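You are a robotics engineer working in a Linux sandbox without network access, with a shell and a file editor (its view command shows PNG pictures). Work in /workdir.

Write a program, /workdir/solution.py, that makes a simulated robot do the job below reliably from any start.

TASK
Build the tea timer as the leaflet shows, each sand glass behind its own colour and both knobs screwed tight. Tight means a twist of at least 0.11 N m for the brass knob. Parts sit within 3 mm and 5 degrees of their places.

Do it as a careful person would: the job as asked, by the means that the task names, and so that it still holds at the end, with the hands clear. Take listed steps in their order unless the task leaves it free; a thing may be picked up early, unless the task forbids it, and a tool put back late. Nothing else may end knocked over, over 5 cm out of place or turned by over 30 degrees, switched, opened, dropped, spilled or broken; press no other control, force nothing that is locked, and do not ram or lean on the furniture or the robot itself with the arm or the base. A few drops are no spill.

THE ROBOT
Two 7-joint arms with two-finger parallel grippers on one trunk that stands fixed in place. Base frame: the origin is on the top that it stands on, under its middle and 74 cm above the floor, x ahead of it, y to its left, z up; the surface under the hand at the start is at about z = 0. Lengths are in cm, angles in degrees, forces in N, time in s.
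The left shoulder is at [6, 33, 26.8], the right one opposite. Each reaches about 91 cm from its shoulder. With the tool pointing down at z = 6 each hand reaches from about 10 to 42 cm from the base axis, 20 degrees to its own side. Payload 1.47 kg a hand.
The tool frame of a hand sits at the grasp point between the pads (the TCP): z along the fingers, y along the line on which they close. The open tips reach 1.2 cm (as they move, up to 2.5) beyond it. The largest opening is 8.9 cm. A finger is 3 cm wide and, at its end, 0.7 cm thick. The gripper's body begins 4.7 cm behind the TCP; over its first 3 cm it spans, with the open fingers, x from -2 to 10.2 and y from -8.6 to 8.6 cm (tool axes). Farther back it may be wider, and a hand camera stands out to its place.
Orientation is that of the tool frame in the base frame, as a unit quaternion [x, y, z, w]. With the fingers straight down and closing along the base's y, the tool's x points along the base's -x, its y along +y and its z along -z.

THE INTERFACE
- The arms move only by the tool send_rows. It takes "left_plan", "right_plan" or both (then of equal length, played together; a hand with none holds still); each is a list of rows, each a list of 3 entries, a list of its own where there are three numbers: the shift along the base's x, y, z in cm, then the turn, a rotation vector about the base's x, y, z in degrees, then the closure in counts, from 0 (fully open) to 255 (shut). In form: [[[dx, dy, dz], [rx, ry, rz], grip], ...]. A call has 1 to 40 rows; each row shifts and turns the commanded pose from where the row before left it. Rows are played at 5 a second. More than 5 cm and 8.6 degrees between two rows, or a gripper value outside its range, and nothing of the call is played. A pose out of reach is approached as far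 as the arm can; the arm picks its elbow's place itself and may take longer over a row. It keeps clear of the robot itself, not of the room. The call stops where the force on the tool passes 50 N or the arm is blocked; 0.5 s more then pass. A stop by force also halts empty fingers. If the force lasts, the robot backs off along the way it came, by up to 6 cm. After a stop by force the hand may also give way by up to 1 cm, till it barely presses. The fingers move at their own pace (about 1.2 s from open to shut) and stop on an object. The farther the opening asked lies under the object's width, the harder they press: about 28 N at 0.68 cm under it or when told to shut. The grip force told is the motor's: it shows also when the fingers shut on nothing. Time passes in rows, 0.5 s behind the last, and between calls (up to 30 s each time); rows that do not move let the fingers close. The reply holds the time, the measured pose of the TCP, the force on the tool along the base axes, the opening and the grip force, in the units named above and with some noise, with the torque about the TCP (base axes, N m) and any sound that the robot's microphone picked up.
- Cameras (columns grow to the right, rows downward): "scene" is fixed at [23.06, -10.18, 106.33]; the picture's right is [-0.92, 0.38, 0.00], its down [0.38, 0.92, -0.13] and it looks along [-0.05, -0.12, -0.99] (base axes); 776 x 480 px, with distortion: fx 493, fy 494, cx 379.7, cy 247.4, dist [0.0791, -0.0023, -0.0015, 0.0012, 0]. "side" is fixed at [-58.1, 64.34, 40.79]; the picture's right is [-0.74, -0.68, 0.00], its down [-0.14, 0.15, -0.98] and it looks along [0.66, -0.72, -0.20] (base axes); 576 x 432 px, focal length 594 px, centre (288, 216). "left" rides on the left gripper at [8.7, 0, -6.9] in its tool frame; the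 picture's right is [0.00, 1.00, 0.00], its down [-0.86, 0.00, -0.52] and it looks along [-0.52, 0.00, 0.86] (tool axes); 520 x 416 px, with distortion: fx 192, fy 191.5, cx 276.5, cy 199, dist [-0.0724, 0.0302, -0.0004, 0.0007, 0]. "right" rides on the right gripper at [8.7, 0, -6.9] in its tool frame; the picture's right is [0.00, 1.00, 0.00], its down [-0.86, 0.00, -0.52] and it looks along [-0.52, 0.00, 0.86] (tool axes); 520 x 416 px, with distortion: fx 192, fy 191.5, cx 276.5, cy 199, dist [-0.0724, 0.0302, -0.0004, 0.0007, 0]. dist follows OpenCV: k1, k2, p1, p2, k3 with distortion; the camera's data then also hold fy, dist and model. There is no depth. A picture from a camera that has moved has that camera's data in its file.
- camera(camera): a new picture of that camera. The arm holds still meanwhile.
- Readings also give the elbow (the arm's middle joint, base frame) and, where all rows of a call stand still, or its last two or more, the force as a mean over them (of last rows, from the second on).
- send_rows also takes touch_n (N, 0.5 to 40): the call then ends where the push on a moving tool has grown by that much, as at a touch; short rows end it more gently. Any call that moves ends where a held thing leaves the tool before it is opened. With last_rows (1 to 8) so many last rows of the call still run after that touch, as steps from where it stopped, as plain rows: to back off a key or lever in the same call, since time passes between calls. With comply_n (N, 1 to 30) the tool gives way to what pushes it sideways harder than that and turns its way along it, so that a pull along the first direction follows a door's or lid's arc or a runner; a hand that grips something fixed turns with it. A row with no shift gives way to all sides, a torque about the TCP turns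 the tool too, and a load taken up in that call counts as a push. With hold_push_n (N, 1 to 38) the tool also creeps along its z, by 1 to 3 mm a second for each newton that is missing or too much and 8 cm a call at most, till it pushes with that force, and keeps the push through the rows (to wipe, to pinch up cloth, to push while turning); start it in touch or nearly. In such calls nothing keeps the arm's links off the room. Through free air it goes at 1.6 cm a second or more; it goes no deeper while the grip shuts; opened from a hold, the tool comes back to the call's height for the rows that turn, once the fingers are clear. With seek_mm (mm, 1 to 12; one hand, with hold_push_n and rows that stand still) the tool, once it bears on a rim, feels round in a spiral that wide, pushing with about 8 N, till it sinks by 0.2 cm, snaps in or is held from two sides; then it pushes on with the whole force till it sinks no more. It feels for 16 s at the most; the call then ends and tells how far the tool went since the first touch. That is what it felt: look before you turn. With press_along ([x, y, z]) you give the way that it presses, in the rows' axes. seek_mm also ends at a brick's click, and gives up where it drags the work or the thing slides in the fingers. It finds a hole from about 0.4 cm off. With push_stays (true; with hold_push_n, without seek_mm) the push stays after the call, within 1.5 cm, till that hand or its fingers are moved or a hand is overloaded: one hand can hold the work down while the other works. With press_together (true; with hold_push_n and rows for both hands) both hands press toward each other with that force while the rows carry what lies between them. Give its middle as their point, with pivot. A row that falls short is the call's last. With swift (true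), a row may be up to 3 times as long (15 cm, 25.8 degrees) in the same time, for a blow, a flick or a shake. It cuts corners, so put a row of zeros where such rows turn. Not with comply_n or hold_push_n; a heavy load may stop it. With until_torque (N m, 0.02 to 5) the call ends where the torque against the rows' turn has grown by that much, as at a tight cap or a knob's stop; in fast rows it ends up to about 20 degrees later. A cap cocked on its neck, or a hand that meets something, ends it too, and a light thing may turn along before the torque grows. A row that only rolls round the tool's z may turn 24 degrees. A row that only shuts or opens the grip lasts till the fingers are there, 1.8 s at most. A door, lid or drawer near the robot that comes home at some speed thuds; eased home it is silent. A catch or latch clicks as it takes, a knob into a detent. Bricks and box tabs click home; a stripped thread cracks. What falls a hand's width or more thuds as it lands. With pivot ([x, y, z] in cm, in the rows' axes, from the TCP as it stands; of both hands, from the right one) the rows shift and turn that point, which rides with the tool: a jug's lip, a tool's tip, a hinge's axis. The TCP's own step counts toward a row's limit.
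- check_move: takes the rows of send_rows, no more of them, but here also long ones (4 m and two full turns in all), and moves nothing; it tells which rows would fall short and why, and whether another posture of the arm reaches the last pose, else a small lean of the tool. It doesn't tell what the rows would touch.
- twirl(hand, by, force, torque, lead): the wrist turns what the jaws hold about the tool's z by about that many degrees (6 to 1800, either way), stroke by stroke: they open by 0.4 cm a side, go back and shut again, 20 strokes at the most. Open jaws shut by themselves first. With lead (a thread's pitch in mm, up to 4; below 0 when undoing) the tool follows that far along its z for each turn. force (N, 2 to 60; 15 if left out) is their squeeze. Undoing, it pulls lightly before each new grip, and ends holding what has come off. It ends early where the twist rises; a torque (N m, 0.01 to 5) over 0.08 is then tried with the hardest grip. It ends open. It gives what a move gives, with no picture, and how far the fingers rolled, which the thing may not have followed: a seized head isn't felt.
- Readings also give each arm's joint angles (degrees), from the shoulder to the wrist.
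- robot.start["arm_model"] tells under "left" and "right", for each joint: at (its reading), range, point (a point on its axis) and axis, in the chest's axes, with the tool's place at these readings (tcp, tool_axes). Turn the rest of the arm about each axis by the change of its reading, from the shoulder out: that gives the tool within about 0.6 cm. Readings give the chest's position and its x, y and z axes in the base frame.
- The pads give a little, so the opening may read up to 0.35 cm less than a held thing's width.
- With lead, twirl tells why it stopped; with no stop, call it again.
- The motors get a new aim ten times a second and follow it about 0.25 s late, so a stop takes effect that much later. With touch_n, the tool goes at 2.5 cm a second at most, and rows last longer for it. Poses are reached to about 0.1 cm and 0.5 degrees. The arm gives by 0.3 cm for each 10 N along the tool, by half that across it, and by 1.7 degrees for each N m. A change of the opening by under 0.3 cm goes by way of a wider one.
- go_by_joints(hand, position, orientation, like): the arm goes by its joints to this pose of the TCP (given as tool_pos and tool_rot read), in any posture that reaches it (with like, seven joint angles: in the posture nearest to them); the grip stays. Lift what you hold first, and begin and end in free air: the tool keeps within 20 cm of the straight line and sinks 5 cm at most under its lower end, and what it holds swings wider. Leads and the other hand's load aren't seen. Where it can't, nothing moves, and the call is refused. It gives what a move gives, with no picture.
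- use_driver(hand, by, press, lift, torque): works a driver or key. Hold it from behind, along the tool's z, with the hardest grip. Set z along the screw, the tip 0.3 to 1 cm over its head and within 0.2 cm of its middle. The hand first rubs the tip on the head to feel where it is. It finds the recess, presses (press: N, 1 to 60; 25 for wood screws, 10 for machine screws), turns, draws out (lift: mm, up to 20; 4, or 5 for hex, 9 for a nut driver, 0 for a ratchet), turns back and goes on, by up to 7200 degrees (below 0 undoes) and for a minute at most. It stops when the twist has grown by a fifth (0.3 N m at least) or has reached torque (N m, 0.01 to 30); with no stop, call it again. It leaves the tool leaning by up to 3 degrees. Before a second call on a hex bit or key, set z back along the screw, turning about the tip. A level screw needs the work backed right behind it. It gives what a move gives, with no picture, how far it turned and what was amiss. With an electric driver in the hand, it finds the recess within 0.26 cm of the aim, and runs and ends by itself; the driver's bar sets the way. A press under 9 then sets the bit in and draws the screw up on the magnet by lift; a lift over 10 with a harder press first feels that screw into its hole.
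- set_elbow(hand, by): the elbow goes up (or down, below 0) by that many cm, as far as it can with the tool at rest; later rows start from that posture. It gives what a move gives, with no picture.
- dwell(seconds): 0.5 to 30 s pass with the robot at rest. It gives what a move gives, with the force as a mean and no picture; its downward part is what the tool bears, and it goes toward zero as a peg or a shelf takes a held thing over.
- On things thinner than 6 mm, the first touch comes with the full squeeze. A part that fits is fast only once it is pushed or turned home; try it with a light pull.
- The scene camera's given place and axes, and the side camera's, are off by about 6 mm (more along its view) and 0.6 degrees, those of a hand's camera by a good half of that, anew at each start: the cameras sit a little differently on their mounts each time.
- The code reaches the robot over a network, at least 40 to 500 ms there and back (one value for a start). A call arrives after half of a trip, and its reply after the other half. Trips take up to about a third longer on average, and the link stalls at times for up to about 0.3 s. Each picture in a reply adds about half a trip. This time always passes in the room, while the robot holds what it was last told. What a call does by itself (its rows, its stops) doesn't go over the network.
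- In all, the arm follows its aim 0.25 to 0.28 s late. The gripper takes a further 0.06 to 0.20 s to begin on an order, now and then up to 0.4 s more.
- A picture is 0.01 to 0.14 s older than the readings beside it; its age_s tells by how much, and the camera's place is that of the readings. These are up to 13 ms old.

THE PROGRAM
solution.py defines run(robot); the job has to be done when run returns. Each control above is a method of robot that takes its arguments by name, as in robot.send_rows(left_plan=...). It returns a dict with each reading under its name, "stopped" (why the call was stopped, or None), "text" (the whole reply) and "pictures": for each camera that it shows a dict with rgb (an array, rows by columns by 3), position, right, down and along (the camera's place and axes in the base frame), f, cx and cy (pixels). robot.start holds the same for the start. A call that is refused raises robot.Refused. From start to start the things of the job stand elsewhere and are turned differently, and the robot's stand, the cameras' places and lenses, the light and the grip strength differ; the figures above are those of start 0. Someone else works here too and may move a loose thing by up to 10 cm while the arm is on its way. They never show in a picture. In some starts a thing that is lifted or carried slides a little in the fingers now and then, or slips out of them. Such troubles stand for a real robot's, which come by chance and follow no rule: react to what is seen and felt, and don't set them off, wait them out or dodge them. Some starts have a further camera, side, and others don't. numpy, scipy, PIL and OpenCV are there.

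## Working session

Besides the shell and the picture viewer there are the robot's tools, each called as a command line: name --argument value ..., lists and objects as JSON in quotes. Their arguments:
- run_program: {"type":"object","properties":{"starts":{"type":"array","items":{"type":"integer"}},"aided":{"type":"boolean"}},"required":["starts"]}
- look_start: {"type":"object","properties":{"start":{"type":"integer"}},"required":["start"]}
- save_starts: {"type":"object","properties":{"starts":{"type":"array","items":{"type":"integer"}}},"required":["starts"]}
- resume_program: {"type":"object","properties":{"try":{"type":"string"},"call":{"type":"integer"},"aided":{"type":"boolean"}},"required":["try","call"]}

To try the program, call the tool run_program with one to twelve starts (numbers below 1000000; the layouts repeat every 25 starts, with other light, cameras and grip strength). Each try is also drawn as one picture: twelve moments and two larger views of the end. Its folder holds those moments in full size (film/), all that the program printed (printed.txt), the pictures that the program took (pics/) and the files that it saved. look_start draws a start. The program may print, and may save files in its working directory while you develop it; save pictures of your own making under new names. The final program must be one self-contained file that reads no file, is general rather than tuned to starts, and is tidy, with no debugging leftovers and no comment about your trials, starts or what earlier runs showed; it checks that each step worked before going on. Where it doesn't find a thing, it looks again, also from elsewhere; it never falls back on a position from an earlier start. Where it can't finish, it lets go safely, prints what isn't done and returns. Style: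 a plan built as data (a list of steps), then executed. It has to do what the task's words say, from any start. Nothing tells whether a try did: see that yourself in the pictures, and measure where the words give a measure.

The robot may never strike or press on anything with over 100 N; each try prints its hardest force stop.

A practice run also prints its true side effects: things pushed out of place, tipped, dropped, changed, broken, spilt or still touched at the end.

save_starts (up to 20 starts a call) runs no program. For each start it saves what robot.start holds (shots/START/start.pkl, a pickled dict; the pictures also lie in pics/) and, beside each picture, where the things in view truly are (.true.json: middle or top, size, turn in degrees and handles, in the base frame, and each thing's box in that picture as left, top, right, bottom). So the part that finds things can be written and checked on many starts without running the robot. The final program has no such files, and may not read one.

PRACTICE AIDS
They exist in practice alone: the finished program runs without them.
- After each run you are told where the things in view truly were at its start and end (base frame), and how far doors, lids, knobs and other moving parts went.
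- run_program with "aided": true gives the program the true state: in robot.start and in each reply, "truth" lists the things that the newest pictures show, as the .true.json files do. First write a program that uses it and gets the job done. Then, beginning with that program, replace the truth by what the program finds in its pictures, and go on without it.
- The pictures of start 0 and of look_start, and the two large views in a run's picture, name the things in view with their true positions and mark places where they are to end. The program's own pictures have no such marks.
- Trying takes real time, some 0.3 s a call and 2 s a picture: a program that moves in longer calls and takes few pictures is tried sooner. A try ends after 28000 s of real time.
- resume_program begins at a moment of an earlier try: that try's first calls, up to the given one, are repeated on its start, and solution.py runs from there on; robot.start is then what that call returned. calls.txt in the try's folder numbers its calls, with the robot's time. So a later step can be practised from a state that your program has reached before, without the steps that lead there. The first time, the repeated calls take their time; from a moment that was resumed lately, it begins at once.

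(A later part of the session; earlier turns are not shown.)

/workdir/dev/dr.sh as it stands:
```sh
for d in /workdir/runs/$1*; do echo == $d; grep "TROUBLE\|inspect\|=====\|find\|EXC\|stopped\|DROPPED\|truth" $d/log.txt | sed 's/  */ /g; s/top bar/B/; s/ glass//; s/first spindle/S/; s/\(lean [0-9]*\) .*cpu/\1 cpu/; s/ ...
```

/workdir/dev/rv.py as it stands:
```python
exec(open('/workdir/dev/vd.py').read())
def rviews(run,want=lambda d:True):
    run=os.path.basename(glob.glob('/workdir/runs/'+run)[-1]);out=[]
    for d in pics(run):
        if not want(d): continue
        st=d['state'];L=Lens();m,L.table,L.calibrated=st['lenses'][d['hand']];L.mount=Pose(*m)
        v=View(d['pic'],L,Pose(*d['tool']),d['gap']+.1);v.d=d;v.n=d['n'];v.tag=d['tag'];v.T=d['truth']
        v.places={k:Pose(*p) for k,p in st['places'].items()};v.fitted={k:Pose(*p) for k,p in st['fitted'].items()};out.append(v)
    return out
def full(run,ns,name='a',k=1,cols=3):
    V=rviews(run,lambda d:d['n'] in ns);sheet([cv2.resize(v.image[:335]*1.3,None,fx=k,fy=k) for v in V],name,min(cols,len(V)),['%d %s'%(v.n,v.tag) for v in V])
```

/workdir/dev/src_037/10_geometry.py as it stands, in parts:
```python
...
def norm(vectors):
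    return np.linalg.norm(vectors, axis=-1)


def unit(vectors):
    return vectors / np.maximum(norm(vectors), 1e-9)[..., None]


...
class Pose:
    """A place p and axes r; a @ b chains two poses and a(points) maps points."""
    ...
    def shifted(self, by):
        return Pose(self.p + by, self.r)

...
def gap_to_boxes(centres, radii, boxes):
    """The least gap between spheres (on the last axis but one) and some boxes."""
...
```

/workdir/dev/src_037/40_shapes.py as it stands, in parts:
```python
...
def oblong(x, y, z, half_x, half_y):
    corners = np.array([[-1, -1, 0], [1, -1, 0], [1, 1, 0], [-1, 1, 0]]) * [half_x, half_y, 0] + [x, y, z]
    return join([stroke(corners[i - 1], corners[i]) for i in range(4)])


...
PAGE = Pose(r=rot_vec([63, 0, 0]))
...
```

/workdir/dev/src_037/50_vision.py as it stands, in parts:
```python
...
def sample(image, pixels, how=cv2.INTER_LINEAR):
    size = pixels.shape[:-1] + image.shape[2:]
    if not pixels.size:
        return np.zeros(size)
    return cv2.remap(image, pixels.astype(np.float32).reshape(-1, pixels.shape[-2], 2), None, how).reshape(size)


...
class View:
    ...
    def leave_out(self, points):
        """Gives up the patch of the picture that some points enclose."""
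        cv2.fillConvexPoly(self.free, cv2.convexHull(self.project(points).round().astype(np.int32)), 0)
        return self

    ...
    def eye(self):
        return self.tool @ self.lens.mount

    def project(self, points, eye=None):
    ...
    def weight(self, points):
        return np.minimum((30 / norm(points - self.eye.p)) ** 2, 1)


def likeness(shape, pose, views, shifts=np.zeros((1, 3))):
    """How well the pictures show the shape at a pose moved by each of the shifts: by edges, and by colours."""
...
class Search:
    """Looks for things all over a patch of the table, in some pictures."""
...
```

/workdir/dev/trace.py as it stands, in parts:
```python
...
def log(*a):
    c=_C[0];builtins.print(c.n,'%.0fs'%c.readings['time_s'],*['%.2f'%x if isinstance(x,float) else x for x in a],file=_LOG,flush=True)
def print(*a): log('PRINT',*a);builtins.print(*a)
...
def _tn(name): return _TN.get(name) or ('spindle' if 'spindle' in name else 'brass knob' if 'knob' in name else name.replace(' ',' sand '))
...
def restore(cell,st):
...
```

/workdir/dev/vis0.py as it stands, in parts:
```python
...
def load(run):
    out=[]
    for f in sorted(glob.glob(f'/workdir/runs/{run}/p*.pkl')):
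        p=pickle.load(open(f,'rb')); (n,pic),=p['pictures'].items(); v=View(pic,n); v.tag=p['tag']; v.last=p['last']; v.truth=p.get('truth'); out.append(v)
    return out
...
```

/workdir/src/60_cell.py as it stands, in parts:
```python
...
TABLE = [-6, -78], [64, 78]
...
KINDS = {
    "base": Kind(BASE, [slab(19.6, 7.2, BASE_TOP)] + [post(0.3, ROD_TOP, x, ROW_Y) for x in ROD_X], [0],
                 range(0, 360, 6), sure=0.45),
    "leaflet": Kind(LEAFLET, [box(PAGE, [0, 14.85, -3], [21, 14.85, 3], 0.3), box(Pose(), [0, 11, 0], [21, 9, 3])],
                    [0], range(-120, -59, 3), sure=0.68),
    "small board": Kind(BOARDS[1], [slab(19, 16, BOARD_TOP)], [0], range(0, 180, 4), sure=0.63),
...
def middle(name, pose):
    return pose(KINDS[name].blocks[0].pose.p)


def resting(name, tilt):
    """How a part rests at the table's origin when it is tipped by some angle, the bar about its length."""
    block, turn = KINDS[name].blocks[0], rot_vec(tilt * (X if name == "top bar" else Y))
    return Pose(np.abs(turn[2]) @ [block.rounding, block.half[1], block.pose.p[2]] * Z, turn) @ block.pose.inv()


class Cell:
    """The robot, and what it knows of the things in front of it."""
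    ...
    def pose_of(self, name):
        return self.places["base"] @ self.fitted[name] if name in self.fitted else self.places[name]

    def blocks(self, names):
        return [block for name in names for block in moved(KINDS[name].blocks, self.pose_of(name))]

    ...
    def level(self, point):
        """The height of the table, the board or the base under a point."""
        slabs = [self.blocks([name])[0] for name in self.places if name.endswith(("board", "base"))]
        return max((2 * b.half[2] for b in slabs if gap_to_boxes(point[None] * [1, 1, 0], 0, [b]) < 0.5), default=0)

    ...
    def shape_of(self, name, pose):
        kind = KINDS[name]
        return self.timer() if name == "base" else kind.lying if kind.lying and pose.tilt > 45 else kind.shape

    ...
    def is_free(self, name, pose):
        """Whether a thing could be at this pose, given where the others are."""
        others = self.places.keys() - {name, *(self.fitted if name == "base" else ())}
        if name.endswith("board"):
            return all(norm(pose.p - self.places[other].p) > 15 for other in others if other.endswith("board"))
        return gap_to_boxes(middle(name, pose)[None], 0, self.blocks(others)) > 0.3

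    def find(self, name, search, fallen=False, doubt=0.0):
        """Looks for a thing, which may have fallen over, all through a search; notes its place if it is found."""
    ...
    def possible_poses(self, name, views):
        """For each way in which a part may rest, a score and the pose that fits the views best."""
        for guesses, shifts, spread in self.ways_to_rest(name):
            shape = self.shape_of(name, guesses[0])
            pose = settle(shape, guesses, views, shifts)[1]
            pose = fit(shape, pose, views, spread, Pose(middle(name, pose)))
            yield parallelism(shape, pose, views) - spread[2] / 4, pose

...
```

run_program --starts '[230,231,232,233,236,241]' --aided true

```text
start 230: the program ran to its end; ended at 649 s after 311 calls; force stops 0; side effects: none; picture: runs/039_start230/film.png
truly, at the start (base frame, cm): timer base middle [22.8, -22.3, 6.3], turned 115.0 degrees; green sand glass middle [15.4, -2.2, 6.0], turned -176.0 degrees; red sand glass middle [23.0, 3.9, 6.0], turned -176.0 degrees; yellow sand glass middle [14.6, 8.8, 6.0], turned -176.0 degrees; top bar middle [16.7, -48.9, 2.5], turned -105.0 degrees; spindle middle [29.9, -46.3, 5.2], turned 165.0 degrees; spindle middle [26.7, -57.9, 5.2], turned 165.0 degrees; brass knob middle [24.9, -43.7, 1.9], turned 144.0 degrees; brass knob middle [20.5, -56.9, 1.9], turned -82.0 degrees; tea timer leaflet middle [51.2, -19.1, 13.3], turned -87.0 degrees; sand glass board middle [18.5, 3.6, 0.9], turned -86.0 degrees; spindle board middle [22.5, -50.5, 1.5], turned -105.0 degrees
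truly, at the end (base frame, cm): timer base middle [22.8, -22.3, 6.3], turned 115.0 degrees; green sand glass middle [15.4, -2.2, 6.0], turned -176.0 degrees; red sand glass middle [23.0, 3.9, 6.0], turned -176.0 degrees; yellow sand glass middle [14.6, 8.8, 6.0], turned -176.0 degrees; top bar middle [16.7, -48.9, 2.5], turned -105.0 degrees; spindle middle [35.9, 10.0, 4.3], turned -72.0 degrees; spindle middle [26.7, -57.9, 5.2], turned 165.0 degrees; brass knob middle [-8.1, -13.2, 1.0], turned -6.0 degrees; brass knob middle [20.5, -56.9, 1.9], turned -82.0 degrees; spindle board middle [22.5, -50.5, 1.5], turned -105.0 degrees
Not done: green glass, red glass, yellow glass, first spindle, second spindle, top bar, first knob, second knob.

start 231: the program ran to its end; ended at 468 s after 314 calls; force stops 0; side effects: none; picture: runs/039_start231/film.png
truly, at the start (base frame, cm): timer base middle [25.8, -17.8, 6.3], turned -50.0 degrees; green sand glass middle [24.4, 0.5, 6.0], turned -174.0 degrees; red sand glass middle [31.9, 6.8, 6.0], turned -174.0 degrees; yellow sand glass middle [23.3, 11.5, 6.0], turned -174.0 degrees; top bar middle [18.7, -41.5, 2.5], turned -94.0 degrees; spindle middle [31.1, -36.4, 5.2], turned 176.0 degrees; spindle middle [30.3, -48.3, 5.2], turned 176.0 degrees; brass knob middle [26.4, -39.5, 1.9], turned 144.0 degrees; brass knob middle [26.5, -44.4, 1.9], turned 84.0 degrees; tea timer leaflet middle [50.0, -13.1, 13.3], turned -93.0 degrees; sand glass board middle [27.4, 6.4, 0.9], turned -84.0 degrees
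truly, at the end (base frame, cm): timer base middle [25.8, -17.8, 6.3], turned -50.0 degrees; green sand glass middle [24.4, 0.5, 6.0], turned -174.0 degrees; red sand glass middle [31.9, 6.8, 6.0], turned -174.0 degrees; yellow sand glass middle [23.3, 11.5, 6.0], turned -174.0 degrees; top bar middle [18.7, -41.5, 2.5], turned -94.0 degrees; spindle middle [-9.1, -34.7, 4.3], turned -138.0 degrees; spindle middle [30.3, -48.3, 5.2], turned 176.0 degrees; brass knob middle [-8.0, -42.4, 1.0], turned -20.0 degrees; brass knob middle [44.0, -44.1, 1.0], turned 86.0 degrees; spindle board middle [24.7, -41.9, 1.5], turned -94.0 degrees
Not done: green glass, red glass, yellow glass, first spindle, second spindle, top bar, first knob, second knob.

start 232: the program ran to its end; ended at 466 s after 335 calls; force stops 0; side effects: none; picture: runs/039_start232/film.png
truly, at the start (base frame, cm): timer base middle [20.8, 7.3, 6.3], turned -166.0 degrees; green sand glass middle [20.1, 23.1, 6.0], turned 165.0 degrees; red sand glass middle [29.3, 26.4, 6.0], turned 165.0 degrees; yellow sand glass middle [22.9, 33.7, 6.0], turned 165.0 degrees; top bar middle [22.2, -24.4, 2.5], turned -101.0 degrees; spindle middle [35.2, -20.8, 5.2], turned 169.0 degrees; spindle middle [32.9, -32.6, 5.2], turned 169.0 degrees; brass knob middle [30.4, -20.4, 1.9], turned -141.0 degrees; brass knob middle [30.2, -26.8, 1.9], turned -111.0 degrees; tea timer leaflet middle [54.4, 5.9, 13.3], turned -95.0 degrees; spindle board middle [28.1, -25.5, 1.5], turned -101.0 degrees; sand glass board middle [24.9, 27.5, 0.9], turned -105.0 degrees
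truly, at the end (base frame, cm): timer base middle [20.8, 7.3, 6.3], turned -166.0 degrees; green sand glass middle [20.1, 23.1, 6.0], turned 165.0 degrees; red sand glass middle [29.3, 26.4, 6.0], turned 165.0 degrees; yellow sand glass middle [22.9, 33.7, 6.0], turned 165.0 degrees; top bar middle [22.2, -24.4, 2.5], turned -101.0 degrees; spindle middle [32.2, -4.0, 4.3], turned -72.0 degrees; spindle middle [32.9, -32.6, 5.2], turned 169.0 degrees; brass knob middle [30.4, -20.4, 1.9], turned -141.0 degrees; brass knob middle [30.2, -26.8, 1.9], turned -111.0 degrees; spindle board middle [28.1, -25.6, 1.5], turned -101.0 degrees
Not done: green glass, red glass, yellow glass, first spindle, second spindle, top bar, first knob, second knob.

start 233: the program ran to its end; ended at 381 s after 273 calls; force stops 0; side effects: none; picture: runs/039_start233/film.png
truly, at the start (base frame, cm): timer base middle [21.3, -18.1, 6.3], turned 152.0 degrees; green sand glass middle [22.7, 0.4, 6.0], turned 179.0 degrees; red sand glass middle [30.8, 5.9, 6.0], turned 179.0 degrees; yellow sand glass middle [22.8, 11.4, 6.0], turned 179.0 degrees; top bar middle [22.0, -46.8, 2.5], turned -81.0 degrees; spindle middle [33.0, -39.0, 5.2], turned -171.0 degrees; spindle middle [34.8, -50.9, 5.2], turned -171.0 degrees; brass knob middle [25.3, -36.3, 1.9], turned -134.0 degrees; brass knob middle [29.0, -49.3, 1.9], turned -171.0 degrees; tea timer leaflet middle [54.8, -26.5, 13.3], turned -87.0 degrees; sand glass board middle [26.3, 5.9, 0.9], turned -91.0 degrees
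truly, at the end (base frame, cm): timer base middle [21.3, -18.1, 6.3], turned 152.0 degrees; green sand glass middle [22.7, 0.4, 6.0], turned 179.0 degrees; red sand glass middle [30.8, 5.9, 6.0], turned 179.0 degrees; yellow sand glass middle [22.8, 11.4, 6.0], turned 179.0 degrees; top bar middle [22.0, -46.8, 2.5], turned -81.0 degrees; spindle middle [-7.4, -21.5, 4.3], turned -30.0 degrees; spindle middle [34.8, -50.9, 5.2], turned -171.0 degrees; brass knob middle [26.4, -51.4, 2.0], turned 178.0 degrees; brass knob middle [29.0, -49.3, 1.9], turned -171.0 degrees; spindle board middle [28.0, -45.9, 1.5], turned -81.0 degrees
Not done: green glass, red glass, yellow glass, first spindle, second spindle, top bar, first knob, second knob.

start 236: the program ran to its end; ended at 288 s after 177 calls; force stops 0; side effects: none; picture: runs/039_start236/film.png
truly, at the start (base frame, cm): timer base middle [21.1, 1.7, 6.3], turned 88.0 degrees; green sand glass middle [20.2, 18.3, 6.0], turned 177.0 degrees; red sand glass middle [28.5, 23.3, 6.0], turned 177.0 degrees; yellow sand glass middle [20.8, 29.3, 6.0], turned 177.0 degrees; top bar middle [19.4, -23.8, 2.5], turned -92.0 degrees; spindle middle [31.6, -18.3, 5.2], turned 178.0 degrees; spindle middle [31.1, -30.3, 5.2], turned 178.0 degrees; brass knob middle [26.7, -22.6, 1.9], turned -75.0 degrees; brass knob middle [26.7, -27.4, 1.9], turned 166.0 degrees; tea timer leaflet middle [52.5, -3.1, 13.3], turned -77.0 degrees; spindle board middle [25.4, -24.0, 1.5], turned -92.0 degrees
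truly, at the end (base frame, cm): timer base middle [21.1, 1.7, 6.3], turned 88.0 degrees; green sand glass middle [20.2, 18.3, 6.0], turned 177.0 degrees; red sand glass middle [28.5, 23.3, 6.0], turned 177.0 degrees; yellow sand glass middle [20.8, 29.3, 6.0], turned 177.0 degrees; top bar middle [19.3, -23.7, 2.5], turned -92.0 degrees; spindle middle [-3.7, 24.3, 4.3], turned -126.0 degrees; spindle middle [31.1, -30.2, 5.2], turned 178.0 degrees; brass knob middle [33.7, -36.8, 1.0], turned -44.0 degrees; brass knob middle [26.7, -27.3, 1.9], turned 166.0 degrees; spindle board middle [25.3, -24.0, 1.5], turned -92.0 degrees
Not done: green glass, red glass, yellow glass, first spindle, second spindle, top bar, first knob, second knob.

start 241: the program ran to its end; ended at 410 s after 262 calls; force stops 0; side effects: none; picture: runs/039_start241/film.png
truly, at the start (base frame, cm): timer base middle [21.3, -17.0, 6.3], turned 162.0 degrees; green sand glass middle [20.2, 1.7, 6.0], turned -175.0 degrees; red sand glass middle [27.6, 7.9, 6.0], turned -175.0 degrees; yellow sand glass middle [19.1, 12.6, 6.0], turned -175.0 degrees; top bar middle [20.0, -41.6, 2.5], turned -108.0 degrees; spindle middle [33.3, -39.7, 5.2], turned 162.0 degrees; spindle middle [29.5, -51.1, 5.2], turned 162.0 degrees; brass knob middle [21.6, -26.9, 1.0], turned 142.0 degrees; brass knob middle [25.1, -47.0, 1.9], turned 162.0 degrees; tea timer leaflet middle [51.6, -25.0, 13.3], turned -85.0 degrees; sand glass board middle [23.1, 7.5, 0.9], turned -85.0 degrees
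truly, at the end (base frame, cm): timer base middle [21.3, -17.0, 6.3], turned 162.0 degrees; green sand glass middle [20.2, 1.7, 6.0], turned -175.0 degrees; red sand glass middle [27.6, 7.9, 6.0], turned -175.0 degrees; yellow sand glass middle [19.1, 12.6, 6.0], turned -175.0 degrees; top bar middle [20.0, -41.6, 2.5], turned -108.0 degrees; spindle middle [-5.5, -40.7, 4.3], turned -126.0 degrees; spindle middle [29.5, -51.1, 5.2], turned 162.0 degrees; brass knob middle [42.1, 5.9, 1.0], turned 23.0 degrees; brass knob middle [25.0, -47.0, 1.9], turned 162.0 degrees; spindle board middle [25.7, -43.5, 1.5], turned -108.0 degrees
Not done: green glass, red glass, yellow glass, first spindle, second spindle, top bar, first knob, second knob.
```

```bash
cd /workdir; sh dev/dr.sh 039 | sed 's/first knob/K/' | awk '/False$/{n++;next} {if(n)printf "(%d x False) ",n; n=0; print}' | cut -c1-120
```

```text
== /workdir/runs/039_start230
38 ===== K right lean 0 cpu 11
53 DROPPED at -8.09 -13.24 0
82 find base True [.76 .99] [22.61 -22.44 0. ] .00  [.19 .14 0. ] tilt 0 yaw -.0
(4 x False) 138 TROUBLE the K isn't where it should be
155 find K True [.72 .73] [20.86 -55.94 2.2 ] .00  [-.36 -.96 -1.25] tilt 0
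180 inspect K [20.52 -56.91 1.85] .00 .00  [-.02 .01 .05] tilt 0
180 ===== S right lean 15 cpu 5
194 DROPPED at -3.84 -16.90 1
(1 x False) 243 find S True [.58 .33] [-3.83 -16.7 0. ] .00  [-.17 -.1 -.03] tilt 0
269 inspect S [-4.02 -16.79 4.33] .00 .00  [.02 -.01 -.03] tilt 0
269 ===== S right lean 15 cpu 10
== /workdir/runs/039_start231
39 ===== K right lean 15 cpu 12
53 DROPPED at -7.94 -42.34 0
(2 x False) 118 find base True [.8 .96] [25.8 -17.77 0. ] .00  [0. -.03 0. ] tilt 0 yaw .5
(1 x False) 159 find K True [.68 .73] [26.76 -43.68 2.2 ] .00  [-.26 -.72 -1.25] tilt 0
187 inspect K [26.52 -44.38 1.85] .00 .00  [-.02 -.02 .05] tilt 0
187 ===== K right lean 0 cpu 6
216 ===== S right lean 0 cpu 3
227 DROPPED at -9.08 -34.65 0
(3 x False) 311 find S True [.45 .55] [2.66 71.06 1.72] 90.00  [-9.66 -109.54 2.58] tilt 0
311 inspect S [.56 74.84 1.72] 90.00 118.93  [-9.66 -109.54 2.58] tilt 0
311 ===== none S cpu 0
311 ===== none S cpu 1
311 TROUBLE no arm can take hold of the S
== /workdir/runs/039_start232
40 ===== K right lean 0 cpu 7
51 TROUBLE the K isn't where it should be
66 find K True [.81 .95] [30.44 -20.36 .9 ] .00  [-.04 -.04 .05] tilt 0
90 inspect K [30.48 -20.37 1.85] .00 .00  [-.08 -.03 .05] tilt 0
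90 ===== S right lean 0 cpu 3
104 DROPPED at -6.65 -28.91 1
(2 x False) 184 find base True [.81 .98] [20.81 7.31 0. ] .00  [-.01 -.01 0. ] tilt 0 yaw .2
(4 x False) 269 find S True [.64 .92] [-6.42 -28.97 0. ] .00  [-.18 -.03 -.03] tilt 0
295 inspect S [-6.61 -28.96 4.33] .00 .00  [.01 -.04 -.03] tilt 0
295 ===== S right lean 15 cpu 10
== /workdir/runs/039_start233
39 ===== K right lean 0 cpu 8
53 DROPPED at -6.17 -47.57 0
57 go_by_joints ['heard: thud', 'stopped (right hand): the held thing left the tool; the commanded pose is now
57 TROUBLE the right arm was stopped on its way: stopped (right hand): the held thing left the tool; the comma
(1 x False) 85 find K True [.53 .73] [26.53 -51.46 .9 ] .00  [-.13 .06 .15] tilt 105
110 inspect K [26.4 -51.35 1.94] 90.00 95.20  [-0. -.05 .06] tilt 105
110 ===== S right lean 0 cpu 3
127 DROPPED at -7.63 -21.32 1
(2 x False) 197 find base True [.83 .98] [21.31 -18.16 0. ] .00  [-.01 .06 0. ] tilt 0 yaw .2
(1 x False) 237 find S True [.37 .47] [22.32 -36.84 1.72] 90.00  [11.72 -9.81 3.48] tilt 0
265 inspect S [22.13 -41.6 2.67] 93.91 -79.99  [12.67 -9.3 2.53] tilt 0
265 ===== none S cpu 0
265 ===== none S cpu 0
265 TROUBLE no arm can take hold of the S
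== /workdir/runs/039_start236
40 ===== K left lean 0 cpu 13
62 find base True [.7 .97] [21.15 1.77 0. ] .00  [-.05 -.07 0. ] tilt 0 yaw -.7
76 DROPPED at -4.63 19.81 1
81 TROUBLE the left arm finds no way for the K
82 ===== S left lean 0 cpu 2
94 DROPPED at -3.58 23.64 0
132 find S True [.32 .62] [26.15 -8.96 1.72] 90.00  [9.27 -21.36 3.48] tilt 0
157 inspect S [21.81 -8.96 1.96] 89.90 -1.50  [9.29 -21.24 3.24] tilt 0
157 ===== none S cpu 0
157 ===== none S cpu 0
157 TROUBLE no arm can take hold of the S
== /workdir/runs/039_start241
39 ===== K right lean 0 cpu 7
53 DROPPED at -4.51 -18.51 0
(1 x False) 103 find K True [.81 .73] [-4.89 -18.34 0. ] .00  [.49 -.06 .05] tilt 0
128 inspect K [-4.41 -18.39 .95] .00 .00  [.01 -.01 .05] tilt 0
128 ===== K right lean 15 cpu 17
162 ===== S right lean 0 cpu 3
173 DROPPED at -5.48 -40.63 0
(1 x False) 225 find S True [.5 .6] [17.11 -41.92 1.72] 90.00  [13.89 -5.13 3.48] tilt 0
252 inspect S [15.92 -45.8 2.66] 92.83 69.20  [13.58 -5.3 2.54] tilt 0
252 ===== none S cpu 0
252 ===== none S cpu 0
252 TROUBLE no arm can take hold of the S
```

```bash
cd /workdir && sed -n '1,/^class Search/p' src/50_vision.py; cat dev/c7.py
```

```text
# ---------------------------------------------------------------------------- seeing

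def ramp(values, low, high):
    return np.clip((values - low) / (high - low), 0, 1)


def sample(image, pixels, how=cv2.INTER_LINEAR):
    size = pixels.shape[:-1] + image.shape[2:]
    if not pixels.size:
        return np.zeros(size)
    return cv2.remap(image, pixels.astype(np.float32).reshape(-1, pixels.shape[-2], 2), None, how).reshape(size)


def doubled(directions):
    """Directions at twice the angle, so that opposite ones are the same."""
    return np.column_stack([directions[:, 0] ** 2 - directions[:, 1] ** 2, 2 * directions.prod(1)])


def lattice(reach_x, reach_y, reach_z, step):
    return np.array(spots(*(step * np.arange(-round(reach / step), round(reach / step) + 1)
                            for reach in (reach_x, reach_y, reach_z))))


class Lens:
    """What has been learned of one hand's camera: how it sits on its mount, and how it shows the table."""

    def __init__(self):
        self.mount, self.table, self.calibrated = None, None, False

    def find_place(self, views):
        """Finds where the camera sits from how it sees its own open fingers."""
        own = [View(view.picture, self, Pose()) for view in views]
        fingers = settle(OPEN_FINGERS, [Pose()], own, lattice(0.9, 0.9, 1.4, 0.13))[1]
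        self.mount = fit(OPEN_FINGERS, fingers, own, [0.2, 0.2, 0.2, 0, 0, 0.2]).inv() @ self.mount

    def find_aim(self, views, shape, pose):
        """Finds how the camera is turned from views of one thing from several headings; returns its pose."""
        pose = fit(shape, pose, views, [1, 1, 0.1, 0.1, 0.1, 5], reaches=(6, 4, 3, 2, 1.5, 1.5),
                   mount_spread=[0.05, 0.06, 0, 0.5, 0.5, 0])
        self.mount = self.mount.shifted(pose.p[2] * Z)
        self.calibrated = bool(likeness(shape, pose.at_height(0), views)[0] > 0.5)
        return pose.at_height(0)


class View:
    """One picture from a hand's camera, less what the fingers at this gap and the spheres of a load hide."""

    def __init__(self, picture, lens, tool, gap=None, load=NO_LOAD):
        self.picture, self.lens, self.tool = picture, lens, tool
        self.image = picture["rgb"].astype(np.float32)
        if lens.mount is None:
            axes = np.column_stack([picture[name] for name in ("right", "down", "along")])
            lens.mount = tool.inv() @ Pose(picture["position"], Rotation.from_matrix(axes).as_matrix())
        self.focal = np.array([picture["f"], picture.get("fy", picture["f"])])
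        self.centre = np.array([picture["cx"], picture["cy"]])
        self.distortion = picture.get("dist", np.zeros(5))
        self.free = np.ones(self.image.shape[:2], np.float32)
        blocks = [] if gap is None else self.fingers(gap)
        if len(load):
            blocks.append(np.vstack([sphere[:3] + sphere[3] * unit(lattice(1, 1, 1, 1)) for sphere in load]))
        for corners in blocks:
            self.leave_out(tool(corners))
        self.free[int(self.project(tool([3, 0, -4.7]))[1]):] = 0
        if lens.table is None:
            pixels = self.project(np.array(spots(range(10, 35), range(-45, 45), [0])))
            lens.table = np.median(sample(self.image, pixels)[sample(self.free, pixels) > 0.99], 0)
        self.grain = self.edge_field()
        self.stuff = {**self.sort_colours(), "edge": norm(self.grain)}

    @staticmethod
    def fingers(gap):
        """Corners of blocks round the fingers, in the tool's frame."""
        half, tip = gap / 2, finger_reach(gap) + 0.2
        pad = spots([-1.6, 1.6], [half - 0.05, half + 1], [tip]) + spots([-1.6, 1.6], [half - 0.05, half + 1.5], [-2])
        link = spots([-1.2, 1.5], [half + 0.3, half + 2], [tip - 3.9]) + spots([-1, 0.7], [half + 1, half + 6], [-4.7])
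        return [np.array(part) * [1, side, 1] for part in (pad, link) for side in (1, -1)]

    def leave_out(self, points):
        """Gives up the patch of the picture that some points enclose."""
        cv2.fillConvexPoly(self.free, cv2.convexHull(self.project(points).round().astype(np.int32)), 0)
        return self

    @property
    def eye(self):
        return self.tool @ self.lens.mount

    def project(self, points, eye=None):
        local = (eye or self.eye).inv()(points)
        depth = np.maximum(local[..., 2], 0.3 * norm(local))
        x, y = local[..., 0] / depth, local[..., 1] / depth
        k1, k2, p1, p2, k3 = self.distortion
        r = x * x + y * y
        grow = 1 + r * (k1 + r * (k2 + r * k3)) + 99 * (local[..., 2] < 0)
        return np.stack([x * grow + 2 * p1 * x * y + p2 * (r + 2 * x * x),
                         y * grow + p1 * (r + 2 * y * y) + 2 * p2 * x * y], -1) * self.focal + self.centre

    def sort_colours(self):
        """For each kind of stuff, how much each pixel looks like it, judged against the table's wood."""
        log = np.log((cv2.GaussianBlur(self.image, (0, 0), 0.6) + 6) / (self.lens.table + 6))
        light, red, warm = log[..., 1], log[..., 0] - log[..., 1], log[..., 1] - log[..., 2]
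        dip = cv2.morphologyEx(log[..., 0], cv2.MORPH_BLACKHAT, cv2.getStructuringElement(cv2.MORPH_ELLIPSE, (21, 21)))
        plain = ramp(np.abs(red - 0.04), 0.3, 0.15)
        return {"green": ramp(red, -0.3, -0.55), "red": ramp(red, 0.25, 0.55),
                "yellow": plain * ramp(warm, 0.28, 0.55),
                "beech": plain * ramp(warm, 0.04, 0.14) * ramp(warm, 0.55, 0.4),
                "wood": plain * ramp(warm, -0.1, -0.03) * ramp(warm, 0.55, 0.4),
                "white": ramp(np.abs(red + 0.17), 0.1, 0.05) * ramp(warm, -0.1, -0.17) * ramp(light, -0.8, -0.5),
                "board": ramp(np.abs(red - 0.06), 0.14, 0.08) * ramp(warm, 0.25, 0.12) * ramp(light, -0.25, -0.45),
                "hole": ramp(dip, 0.15, 0.6)}

    def edge_field(self):
        """The direction of the edge at each pixel as a doubled angle, as long as the edge is distinct."""
        log = np.log(self.image + 12)
        log = cv2.GaussianBlur(2 * log - log.mean(-1, keepdims=True), (0, 0), 0.8)
        down, right = np.gradient(log, axis=(0, 1))
        tensor = np.stack([right * right - down * down, 2 * right * down, right * right + down * down], -1).mean(2)
        tensor = cv2.GaussianBlur(tensor, (0, 0), 0.7)
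        return tensor[..., :2] / (tensor[..., 2:] + 0.04 ** 2) * self.free[..., None]

    def outline(self, shape, pose):
        """The shape's edge points that this picture shows, their pixels, and the edges' normals there."""
        points, along = shape.outline(pose.inv()(self.eye.p))
        pixels = self.project(pose(points))
        normals = unit(self.project(pose(points + 0.01 * along)) - pixels)[:, ::-1] * [1, -1]
        shows = sample(self.free, pixels[:, None] + normals[:, None] * [[-2], [2]]).min(1) > 0.99
        return points[shows], pixels[shows], normals[shows]

    def edges_near(self, pixels, normals, reach):
        """Where the clearest edge lies along each normal, and how distinct it is."""
        steps = np.arange(-reach - 1, reach + 1.1, 0.25)
        lines = pixels[:, None] + normals[:, None] * steps[:, None]
        sideways = 0.6 * normals[:, None, ::-1] * [1, -1]
        colours = np.mean([sample(self.image, lines + k * sideways, cv2.INTER_CUBIC) for k in (-1, 0, 1)], 0)
        slope, steps = norm(colours[:, 6:] - colours[:, :-6]), steps[4:-4]
        before, here, after = slope[:, :-2], slope[:, 1:-1], slope[:, 2:]
        peaks = here * ((here >= before) & (here > after))
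        best = np.arange(len(pixels)), np.argmax(peaks * np.exp(-0.5 * (steps / reach) ** 2), 1)
        offset = steps[best[1]] + 0.125 * ((before - after) / np.minimum(before - 2 * here + after, -1e-3))[best]
        distinct = ramp(peaks[best] / (norm(colours.mean(1)) + 60), 0.03, 0.12)
        return pixels + normals * np.clip(offset, -reach, reach)[:, None], distinct

    def weight(self, points):
        return np.minimum((30 / norm(points - self.eye.p)) ** 2, 1)


def likeness(shape, pose, views, shifts=np.zeros((1, 3))):
    """How well the pictures show the shape at a pose moved by each of the shifts: by edges, and by colours."""
    sums, counts = np.zeros((1 + len(shape.marks), len(shifts))), np.full(1 + len(shape.marks), 1e-3)
    for view in views:
        points, _, normals = view.outline(shape, pose)
        if len(points) < 8:
            continue
        seen = [(sample(view.grain, view.project(pose(points) + shifts[:, None])) * doubled(normals)).sum(-1)]
        for stuff, _, marks in shape.marks:
            shows = sample(view.free, view.project(pose(marks))) > 0.99
            shows &= shape.uncovered(marks, pose.inv()(view.eye.p))
            seen.append(sample(view.stuff[stuff], view.project(pose(marks) + shifts[:, None]))[:, shows])
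        sums += view.weight(pose.p) * np.array([values.sum(1) for values in seen])
        counts += view.weight(pose.p) * np.array([values.shape[1] for values in seen])
    means = sums / counts[:, None]
    return means[0], np.array([weight for _, weight, _ in shape.marks]) @ means[1:]


def parallelism(shape, pose, views):
    """How much of the shape's outline runs just as the pictures' edges do: a finer test than likeness."""
    agree = [np.zeros(1)]
    for view in views:
        _, pixels, normals = view.outline(shape, pose)
        agree.append(np.exp(12 * ((unit(sample(view.grain, pixels)) * doubled(normals)).sum(1) - 1)))
    return np.concatenate(agree).mean()


def settle(shape, poses, views, shifts):
    """Of some poses, each moved by each of the shifts, the one that the pictures show best, behind its score."""
    scores = np.array([np.mean(likeness(shape, pose, views, shifts), 0) for pose in poses])
    i, j = np.unravel_index(scores.argmax(), scores.shape)
    return scores[i, j], poses[i].shifted(shifts[j])


def fit(shape, pose, views, spread, frame=None, reaches=(3, 2, 1.5, 1.5), mount_spread=(0,) * 6):
    """The pose at which the shape's outline lies on the pictures' edges.

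    The spread tells how far the given pose may be off, along and about the frame's axes. With a
    mount_spread, the camera's place on the hand is fitted too.
    """
    lens, mount, frame = views[0].lens, views[0].lens.mount, frame or Pose(pose.p)
    spread = np.diag([*spread, *mount_spread])
    spread = spread[spread.any(1)]
    values = np.zeros(len(spread))

    def apply(trial):
        change = trial @ spread
        lens.mount = nudged(mount, change[6:], Pose())
        return nudged(pose, change[:6], frame)

    def misses(trial):
        at = apply(trial)
        return np.concatenate([((view.project(at(points)) - edges) * normals).sum(1)
                               for view, points, normals, edges, _ in matches])

    for reach in reaches:
        outlines = [(view, *view.outline(shape, apply(values))) for view in views]
        matches = [(view, points, normals, *view.edges_near(pixels, normals, reach))
                   for view, points, pixels, normals in outlines if len(points)]
        if not matches:
            break
        distinct, miss = np.concatenate([match[4] for match in matches]), misses(values)
        slopes = np.column_stack([misses(values + step) - miss for step in 1e-3 * np.eye(len(values))]) / 1e-3
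        change = 0 * values
        for _ in range(6):
            weighted = slopes.T * distinct / (1 + ((miss + slopes @ change) / (0.3 * reach)) ** 2)
            change = -np.linalg.solve(weighted @ slopes + np.eye(len(values)), weighted @ miss + values)
        values = values + change
    return apply(values)


class Search:
# replays find episodes
exec(open('/workdir/dev/rv.py').read())
os.chdir('/tmp');exec(open('/workdir/dev/trace.py').read());print=builtins.print
import re
for run in sorted(glob.glob('/workdir/runs/'+sys.argv[1])):
  L=open(run+'/log.txt').read().split('\n');last=0
  for l in L:
    m=re.match(r'(\d+) \d+s (\S+) ?(\w+ \w+)?',l)
    if not m: continue
    n,name=int(m[1]),m[3];lo=last
    if m[2] in('find','inspect','DROPPED','TROUBLE','confirm'): last=n
    if m[2]!='find' or not re.search(sys.argv[2],name): continue
    V=rviews(os.path.basename(run),lambda d:lo<d['n']<=n and d['tag']=='look_from')
    if not V or len(V)>3 and len(sys.argv)<4: continue
    class R: start=V[0].d['state']['readings']
    cell=Cell(R);restore(cell,V[-1].d['state']);cell.T=sum([v.T for v in V],[])
    spot=cell.places[name].p;page=(cell.places["leaflet"] @ PAGE)(oblong(0, 15.5, 0, 21, 14.2)[0])
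    for v in V: v.leave_out(page)
    S=Search(V,spot-16,spot+16) if len(V)<=3 else Search(V,*TABLE);rest=resting(name,90 if "bar" not in name else 55)
    F=sorted([e for lv in (0,.9) for e in S.find(cell.shape_of(name,rest),rest.shifted(lv*Z),range(0,360,6)) if cell.is_free(name,e[1])],key=lambda e:-e[0])
    T=[t for t in cell.T if t['name']==_tn(name) and 45<t['tilt']<135]
    d=[(s,min([norm(middle(name,p)-t['centre']) for t in T],default=99)) for s,p in F]
    print(run[-3:],n,len(V),len(T),'true',['%.2f/%.1f'%e for e in d if e[1]<1.5][:1],'false',['%.2f/%.1f'%e for e in d if e[1]>=1.5][:2])
```

```bash
cd /workdir && sed -n '60,146p' src/10_geometry.py; ls runs | cut -d_ -f1 | uniq -c | tr '\n' ' '
```

```text
    return np.linalg.norm(vectors, axis=-1)


def unit(vectors):
    return vectors / np.maximum(norm(vectors), 1e-9)[..., None]


def heading(vector):
    return math.degrees(math.atan2(vector[1], vector[0]))


def pointing_down(yaw):
    """The tool's axes with the fingers down and the camera's side toward this heading."""
    return rot_z(yaw) @ np.diag([1.0, -1.0, -1.0])


class Pose:
    """A place p and axes r; a @ b chains two poses and a(points) maps points."""

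    def __init__(self, p=(0, 0, 0), r=None):
        self.p = np.array(p, float)
        self.r = np.eye(3) if r is None else np.array(r, float)

    def __matmul__(self, other):
        return Pose(self(other.p), self.r @ other.r)

    def __call__(self, points):
        return np.asarray(points, float) @ self.r.T + self.p

    def inv(self):
        return Pose(-self.p @ self.r, self.r.T)

    def shifted(self, by):
        return Pose(self.p + by, self.r)

    def at_height(self, z):
        return Pose([self.p[0], self.p[1], z], self.r)

    def is_near(self, other):
        return norm(self.p - other.p) < 1 and norm(turn_of(self.r @ other.r.T)) < 22

    @property
    def yaw(self):
        return heading(self.r[:, 0])

    @property
    def tilt(self):
        return math.degrees(math.acos(np.clip(self.r[2, 2], -1, 1)))


def flat_pose(x, y, yaw=0.0, z=0.0):
    return Pose([x, y, z], rot_z(yaw))


def nudged(pose, change, frame):
    """A pose shifted along and turned about a frame's axes, by six numbers."""
    return frame @ Pose(change[:3], rot_vec(change[3:])) @ frame.inv() @ pose


Box = namedtuple("Box", "pose half rounding")


def box(pose, middle, half, rounding=0.0):
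    return Box(pose @ Pose(middle), np.array(half, float), rounding)


def gap_to_boxes(centres, radii, boxes):
    """The least gap between spheres (on the last axis but one) and some boxes."""
    least = np.full(centres.shape[:-2], 99.0)
    for b in boxes:
        out = np.abs((centres - b.pose.p) @ b.pose.r) - b.half
        gap = norm(np.maximum(out, 0)) + np.minimum(out.max(-1), 0) - b.rounding - radii
        least = np.minimum(least, gap.min(-1))
    return least


def gap_between(centres, radii, others, other_radii):
    """The least gap between two sets of spheres."""
    gap = norm(centres[..., :, None, :] - others[..., None, :, :]) - radii[:, None] - other_radii
    return gap.min((-1, -2))


def beads(start, end, radius, count):
    """A row of spheres, each as x, y, z, radius."""
    return [[*point, radius] for point in np.linspace(start, end, count)]


      1 003       1 004       1 005       1 006       1 007       1 008       4 009       1 010       1 011       1 012       1 013       4 014       5 015       1 016       1 017       1 018      12 019       1 020       1 021       1 022       1 023       1 024       6 025       1 026      10 027       1 028       5 029       1 030      10 031      10 032       4 033       4 034       1 035       2 036      12 037       1 038       6 039 
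```

```bash
cd /workdir && cat dev/rv.py | head -40; cat dev/c5.py; grep -c "inspect" runs/0[23]*/log.txt 2>/dev/null | grep -v ":0" | wc -l;  cat runs/0[23]*/log.txt | grep -c " inspect "
```

```text
exec(open('/workdir/dev/vd.py').read())
def rviews(run,want=lambda d:True):
    run=os.path.basename(glob.glob('/workdir/runs/'+run)[-1]);out=[]
    for d in pics(run):
        if not want(d): continue
        st=d['state'];L=Lens();m,L.table,L.calibrated=st['lenses'][d['hand']];L.mount=Pose(*m)
        v=View(d['pic'],L,Pose(*d['tool']),d['gap']+.1);v.d=d;v.n=d['n'];v.tag=d['tag'];v.T=d['truth']
        v.places={k:Pose(*p) for k,p in st['places'].items()};v.fitted={k:Pose(*p) for k,p in st['fitted'].items()};out.append(v)
    return out
def full(run,ns,name='a',k=1,cols=3):
    V=rviews(run,lambda d:d['n'] in ns);sheet([cv2.resize(v.image[:335]*1.3,None,fx=k,fy=k) for v in V],name,min(cols,len(V)),['%d %s'%(v.n,v.tag) for v in V])
# replays inspect episodes: c5.py runglob [name filter]
exec(open('/workdir/dev/rv.py').read())
os.chdir('/tmp');exec(open('/workdir/dev/trace.py').read());print=builtins.print
import re
for run in sorted(glob.glob('/workdir/runs/'+sys.argv[1])):
  L=open(run+'/log.txt').read().split('\n');last=0
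  for l in L:
    m=re.match(r'(\d+) \d+s (find|inspect) (\w+ \w+) ',l)
    if not m: continue
    n,name=int(m[1]),m[3]
    if m[2]=='find': last=n;continue
    if len(sys.argv)>2 and not re.search(sys.argv[2],name): continue
    V=rviews(os.path.basename(run),lambda d:last<d['n']<=n and d['tag']=='look_from')[-3:]
    if not V: continue
    class R: start=V[0].d['state']['readings']
    cell=Cell(R);restore(cell,V[-1].d['state']);cell.T=sum([v.T for v in V],[])
    t=time.time();P=sorted(cell.possible_poses(name,V),key=lambda e:-e[0]);p=P[0][1]
    print(run[-3:],n,name,len(V),'%.0f %.0f'%(p.tilt,heading(p.r[:,2])),terr(name,p),['%.2f/%.0f'%(s,p.tilt) for s,p in P[:3]],'%.0fs'%(time.time()-t))
36
121
```

```bash
cd /workdir && cat > dev/c8.py <<'P'
# all candidates of all find episodes, with truth distance and sight-line share; inspect results with likeness
exec(open('/workdir/dev/rv.py').read())
os.chdir('/tmp');exec(open('/workdir/dev/trace.py').read());print=builtins.print
import re
OUT=[]
runs=sorted(sum([glob.glob('/workdir/runs/'+g) for g in sys.argv[2:]],[]))
for run in runs:
  L=open(run+'/log.txt').read().split('\n');last=0
  for l in L:
    m=re.match(r'(\d+) \d+s (\S+) ?(\w+ \w+)?',l)
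    if not m: continue
    n,name=int(m[1]),m[3];lo=last
    if m[2] in('find','inspect','DROPPED','TROUBLE','confirm'): last=n
    if m[2] not in('find','inspect') or name not in KINDS or 'board' in name: continue
    V=rviews(os.path.basename(run),lambda d:lo<d['n']<=n and d['tag']=='look_from')
    if not V or not V[-1].d['state']['holders']: continue
    class R: start=V[0].d['state']['readings']
    cell=Cell(R);restore(cell,V[-1].d['state']);cell.T=sum([v.T for v in V],[])
    others=[middle(o,cell.pose_of(o)) for o in cell.places if o!=name and _tn(o)==_tn(name)]
    T=[t for t in cell.T if t['name']==_tn(name) and all(norm(o-t['centre'])>1 for o in others)]
    err=lambda p:min([norm(middle(name,p)-t['centre']) for t in T],default=99)
    def share(p,W):
        c=middle(name,p);B=cell.blocks([o for o in list(KINDS)[4:] if o!=name and o in cell.places])
        eyes=np.array([v.eye.p for v in W]);rays=c+unit(eyes-c)[:,None]*np.linspace(-3,14,35)[:,None]
        w=np.array([v.weight(c)*sample(v.free,v.project(c[None]))[0] for v in W])+1e-6
        return w@(gap_to_boxes(rays,0,B)<.2)/w.sum()
    if m[2]=='inspect':
        V=V[-3:];s,p=max(cell.possible_poses(name,V),key=lambda e:e[0])
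        OUT.append(('inspect',run[-12:],n,name,err(p),s,np.ravel(likeness(cell.shape_of(name,p),p,V)),share(p,V),p.tilt,len(V)));continue
    spot=cell.pose_of(name).p;page=(cell.places["leaflet"] @ PAGE)(oblong(0, 15.5, 0, 21, 14.2)[0])
    for v in V: v.leave_out(page)
    S=Search(V,spot-16,spot+16) if len(V)<=3 else Search(V,*TABLE);kind=KINDS[name]
    ways=[(Pose(),kind.headings)]+[(resting(name,t),range(0,360,6)) for t in kind.tilts]
    C=[(s,err(p),share(p,V),rest.tilt,lv,cell.level(middle(name,p)),middle(name,p),np.ravel(likeness(cell.shape_of(name,rest),p,V))) for rest,h in ways for lv in kind.levels for s,p in S.find(cell.shape_of(name,rest),rest.shifted(lv*Z),h) if s>.36 and cell.is_free(name,p)]
    OUT.append(('find',run[-12:],n,name,len(V),sorted(C,key=lambda c:-c[0])))
  pickle.dump(OUT,open(sys.argv[1],'wb'))
P
grep -c " inspect " runs/0[23]*/log.txt | grep -v ":0" | tr '\n' ' ' | sed 's/runs\///g; s/\/log.txt//g; s/start//g'
(OMP_NUM_THREADS=1 timeout 3000 python dev/c8.py /tmp/o1.pkl '02[5-9]*' '030*' '031*' > /tmp/o1.txt 2>&1 &  OMP_NUM_THREADS=1 timeout 3000 python dev/c8.py /tmp/o2.pkl '03[2-46]*' '037*' '039*' > /tmp/o2.txt 2>&1; wait); cat /tmp/o1.txt /tmp/o2.txt | tail
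```

```text
028_156:1 029_152:3 029_165:5 029_166:5 029_167:2 029_168:3 031_177:5 031_188:1 031_190:2 031_192:1 031_193:6 031_199:1 032_190:1 032_203:1 032_204:1 033_215:4 033_216:4 033_222:4 033_227:5 034_217:5 034_218:8 034_220:5 034_224:5 035_197:13 037_225:3 037_226:1 037_230:6 037_232:1 037_233:3 038_230:5 039_230:2 039_231:2 039_232:2 039_233:2 039_236:1 039_241:2 
Still running in the background as job /tmp/bash_jobs.1000/6a1c7c14711f (pid 10100).
```

```bash
cd /workdir && cat /tmp/o1.txt /tmp/o2.txt | tail -5; cat > dev/c9.py <<'P'
import pickle,numpy as np
np.set_printoptions(precision=2,suppress=True)
O=pickle.load(open('/tmp/o1.pkl','rb'))+pickle.load(open('/tmp/o2.pkl','rb'))
for k in ('glass','spindle','bar','knob'):
    I=[o for o in O if o[0]=='inspect' and k in o[3]]
    good=sorted([o for o in I if o[4]<1.2],key=lambda o:o[6].mean());bad=[o for o in I if o[4]>=1.2]
    f=lambda o:'%s/%d e%.1f par%.2f %s sh%.1f t%.0f'%(o[1][-3:],o[2],o[4],o[5],o[6],o[7],o[8])
    print('INSPECT',k,len(good),len(bad));print('  worst true:',[f(o) for o in good[:3]]);print('  false:',[f(o) for o in bad])
    F=[o for o in O if o[0]=='find' and k in o[3]]
    tr=[];fa=[]
    for o in F:
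        t=[c for c in o[5] if c[1]<2][:1];tr+=[(t[0][0],t[0][2],t[0][3])] if t else []
        if not t or True:
            b=[c for c in o[5] if c[1]>=4]
            b1=[c for c in b if c[2]<.6]
            if b and (not t or b[0][0]>t[0][0]): fa.append((b[0][0],b[0][2],b[0][3],b1[0][0] if b1 else 0,b1[0][3] if b1 else 0,b1[0][6].round() if b1 else 0,o[1][-3:],o[2],b[0][1]>98))
    print(' FIND true',len(tr),['%.2f/%.1f/%d'%t for t in sorted(tr)[:8]],'max share',sorted(round(t[1],1) for t in tr)[-4:])
    for x in sorted(fa,key=lambda x:-x[0])[:9]: print('   false %.2f sh%.1f t%d -> %.2f t%d %s %s/%d %s'%x)
P
python dev/c9.py
```

```text
INSPECT glass 11 2
  worst true: ['177/291 e1.0 par0.20 [0.19 0.86] sh0.7 t0', '177/389 e1.2 par0.18 [0.17 0.92] sh0.3 t0', '177/208 e0.9 par0.39 [0.53 0.81] sh0.0 t0']
  false: ['177/340 e1.2 par0.16 [0.13 0.97] sh0.7 t0', '177/426 e11.6 par0.22 [0.1 0. ] sh0.0 t0']
 FIND true 12 ['0.57/0.3/0', '0.65/0.0/0', '0.65/0.0/90', '0.65/0.0/90', '0.68/0.0/90', '0.69/0.0/90', '0.69/0.0/0', '0.72/0.0/0'] max share [np.float64(0.0), np.float64(0.0), np.float64(0.0), np.float64(0.3)]
   false 0.60 sh0.0 t0 -> 0.60 t0 [ 4. 40.  5.] 177/417 False
INSPECT spindle 10 6
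  worst true: ['230/331 e0.0 par0.46 [0.52 0.58] sh0.0 t90', '218/355 e0.1 par0.49 [0.54 0.59] sh0.0 t92', '218/466 e0.2 par0.43 [0.52 0.65] sh0.0 t103']
  false: ['217/249 e15.7 par0.10 [0.01 0.11] sh0.0 t0', '217/567 e21.7 par0.37 [0.31 0.44] sh1.0 t80', '230/283 e8.3 par0.10 [0.02 0.42] sh0.0 t94', '233/265 e35.8 par0.31 [0.24 0.52] sh1.0 t94', '236/157 e42.0 par0.23 [0.21 0.59] sh0.0 t90', '241/252 e22.1 par0.34 [0.29 0.46] sh0.0 t93']
 FIND true 31 ['0.41/0.0/90', '0.52/0.0/90', '0.53/0.0/90', '0.53/0.0/90', '0.54/0.0/0', '0.55/0.0/90', '0.56/0.0/90', '0.57/0.0/90'] max share [np.float64(0.0), np.float64(0.0), np.float64(0.0), np.float64(0.0)]
   false 0.76 sh1.0 t0 -> 0.52 t0 [ 23. -45.   5.] 217/224 False
   false 0.69 sh1.0 t0 -> 0.57 t90 [ 16. -37.   2.] 231/311 False
   false 0.58 sh0.0 t90 -> 0.58 t90 [ 15. -47.   2.] 241/225 False
   false 0.54 sh0.0 t90 -> 0.54 t90 [ 23. -41.   2.] 233/237 False
   false 0.53 sh0.0 t0 -> 0.53 t0 [ 8. 61.  4.] 231/278 False
   false 0.51 sh0.3 t90 -> 0.51 t90 [ 16. -33.   2.] 110/343 False
   false 0.50 sh0.0 t0 -> 0.50 t0 [ 8. 60.  5.] 110/334 False
   false 0.50 sh0.0 t90 -> 0.50 t90 [22. -9.  2.] 236/132 False
   false 0.50 sh0.0 t90 -> 0.50 t90 [43.  7.  1.] 232/269 False
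INSPECT bar 25 0
  worst true: ['220/249 e0.1 par0.60 [0.62 0.91] sh0.0 t0', '224/281 e0.1 par0.57 [0.63 0.9 ] sh0.0 t0', '227/134 e0.1 par0.66 [0.7  0.85] sh0.0 t0']
  false: []
 FIND true 50 ['0.57/0.7/85', '0.58/0.7/85', '0.58/0.0/85', '0.60/0.0/85', '0.60/0.4/85', '0.61/0.4/85', '0.61/0.4/85', '0.62/0.3/85'] max share [np.float64(0.4), np.float64(0.4), np.float64(0.7), np.float64(0.7)]
INSPECT knob 44 3
  worst true: ['232/454 e0.1 par0.63 [0.64 0.64] sh0.3 t0', '225/338 e0.1 par0.52 [0.66 0.68] sh0.0 t90', '152/287 e0.1 par0.68 [0.73 0.67] sh0.0 t90']
  false: ['230/690 e33.3 par0.79 [0.85 1.  ] sh1.0 t0', '230/180 e52.3 par0.76 [0.84 0.99] sh1.0 t0', '231/187 e34.6 par0.84 [0.9  0.99] sh1.0 t0']
 FIND true 47 ['0.61/0.0/0', '0.64/0.0/0', '0.70/0.0/0', '0.70/0.3/0', '0.71/0.0/0', '0.73/0.0/0', '0.74/0.0/0', '0.74/0.0/0'] max share [np.float64(0.0), np.float64(0.0), np.float64(0.0), np.float64(0.3)]
   false 0.91 sh1.0 t0 -> 0.00 t0 0 166/344 False
   false 0.90 sh1.0 t0 -> 0.00 t0 0 167/325 False
   false 0.86 sh1.0 t0 -> 0.00 t0 0 233/85 False
   false 0.81 sh1.0 t0 -> 0.00 t0 0 231/159 False
   false 0.78 sh1.0 t0 -> 0.00 t0 0 167/260 False
   false 0.70 sh1.0 t0 -> 0.00 t0 0 230/666 False
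   false 0.64 sh1.0 t0 -> 0.00 t0 0 167/78 False
   false 0.59 sh1.0 t0 -> 0.00 t0 0 167/301 False
   false 0.56 sh1.0 t0 -> 0.00 t0 0 167/212 False
```

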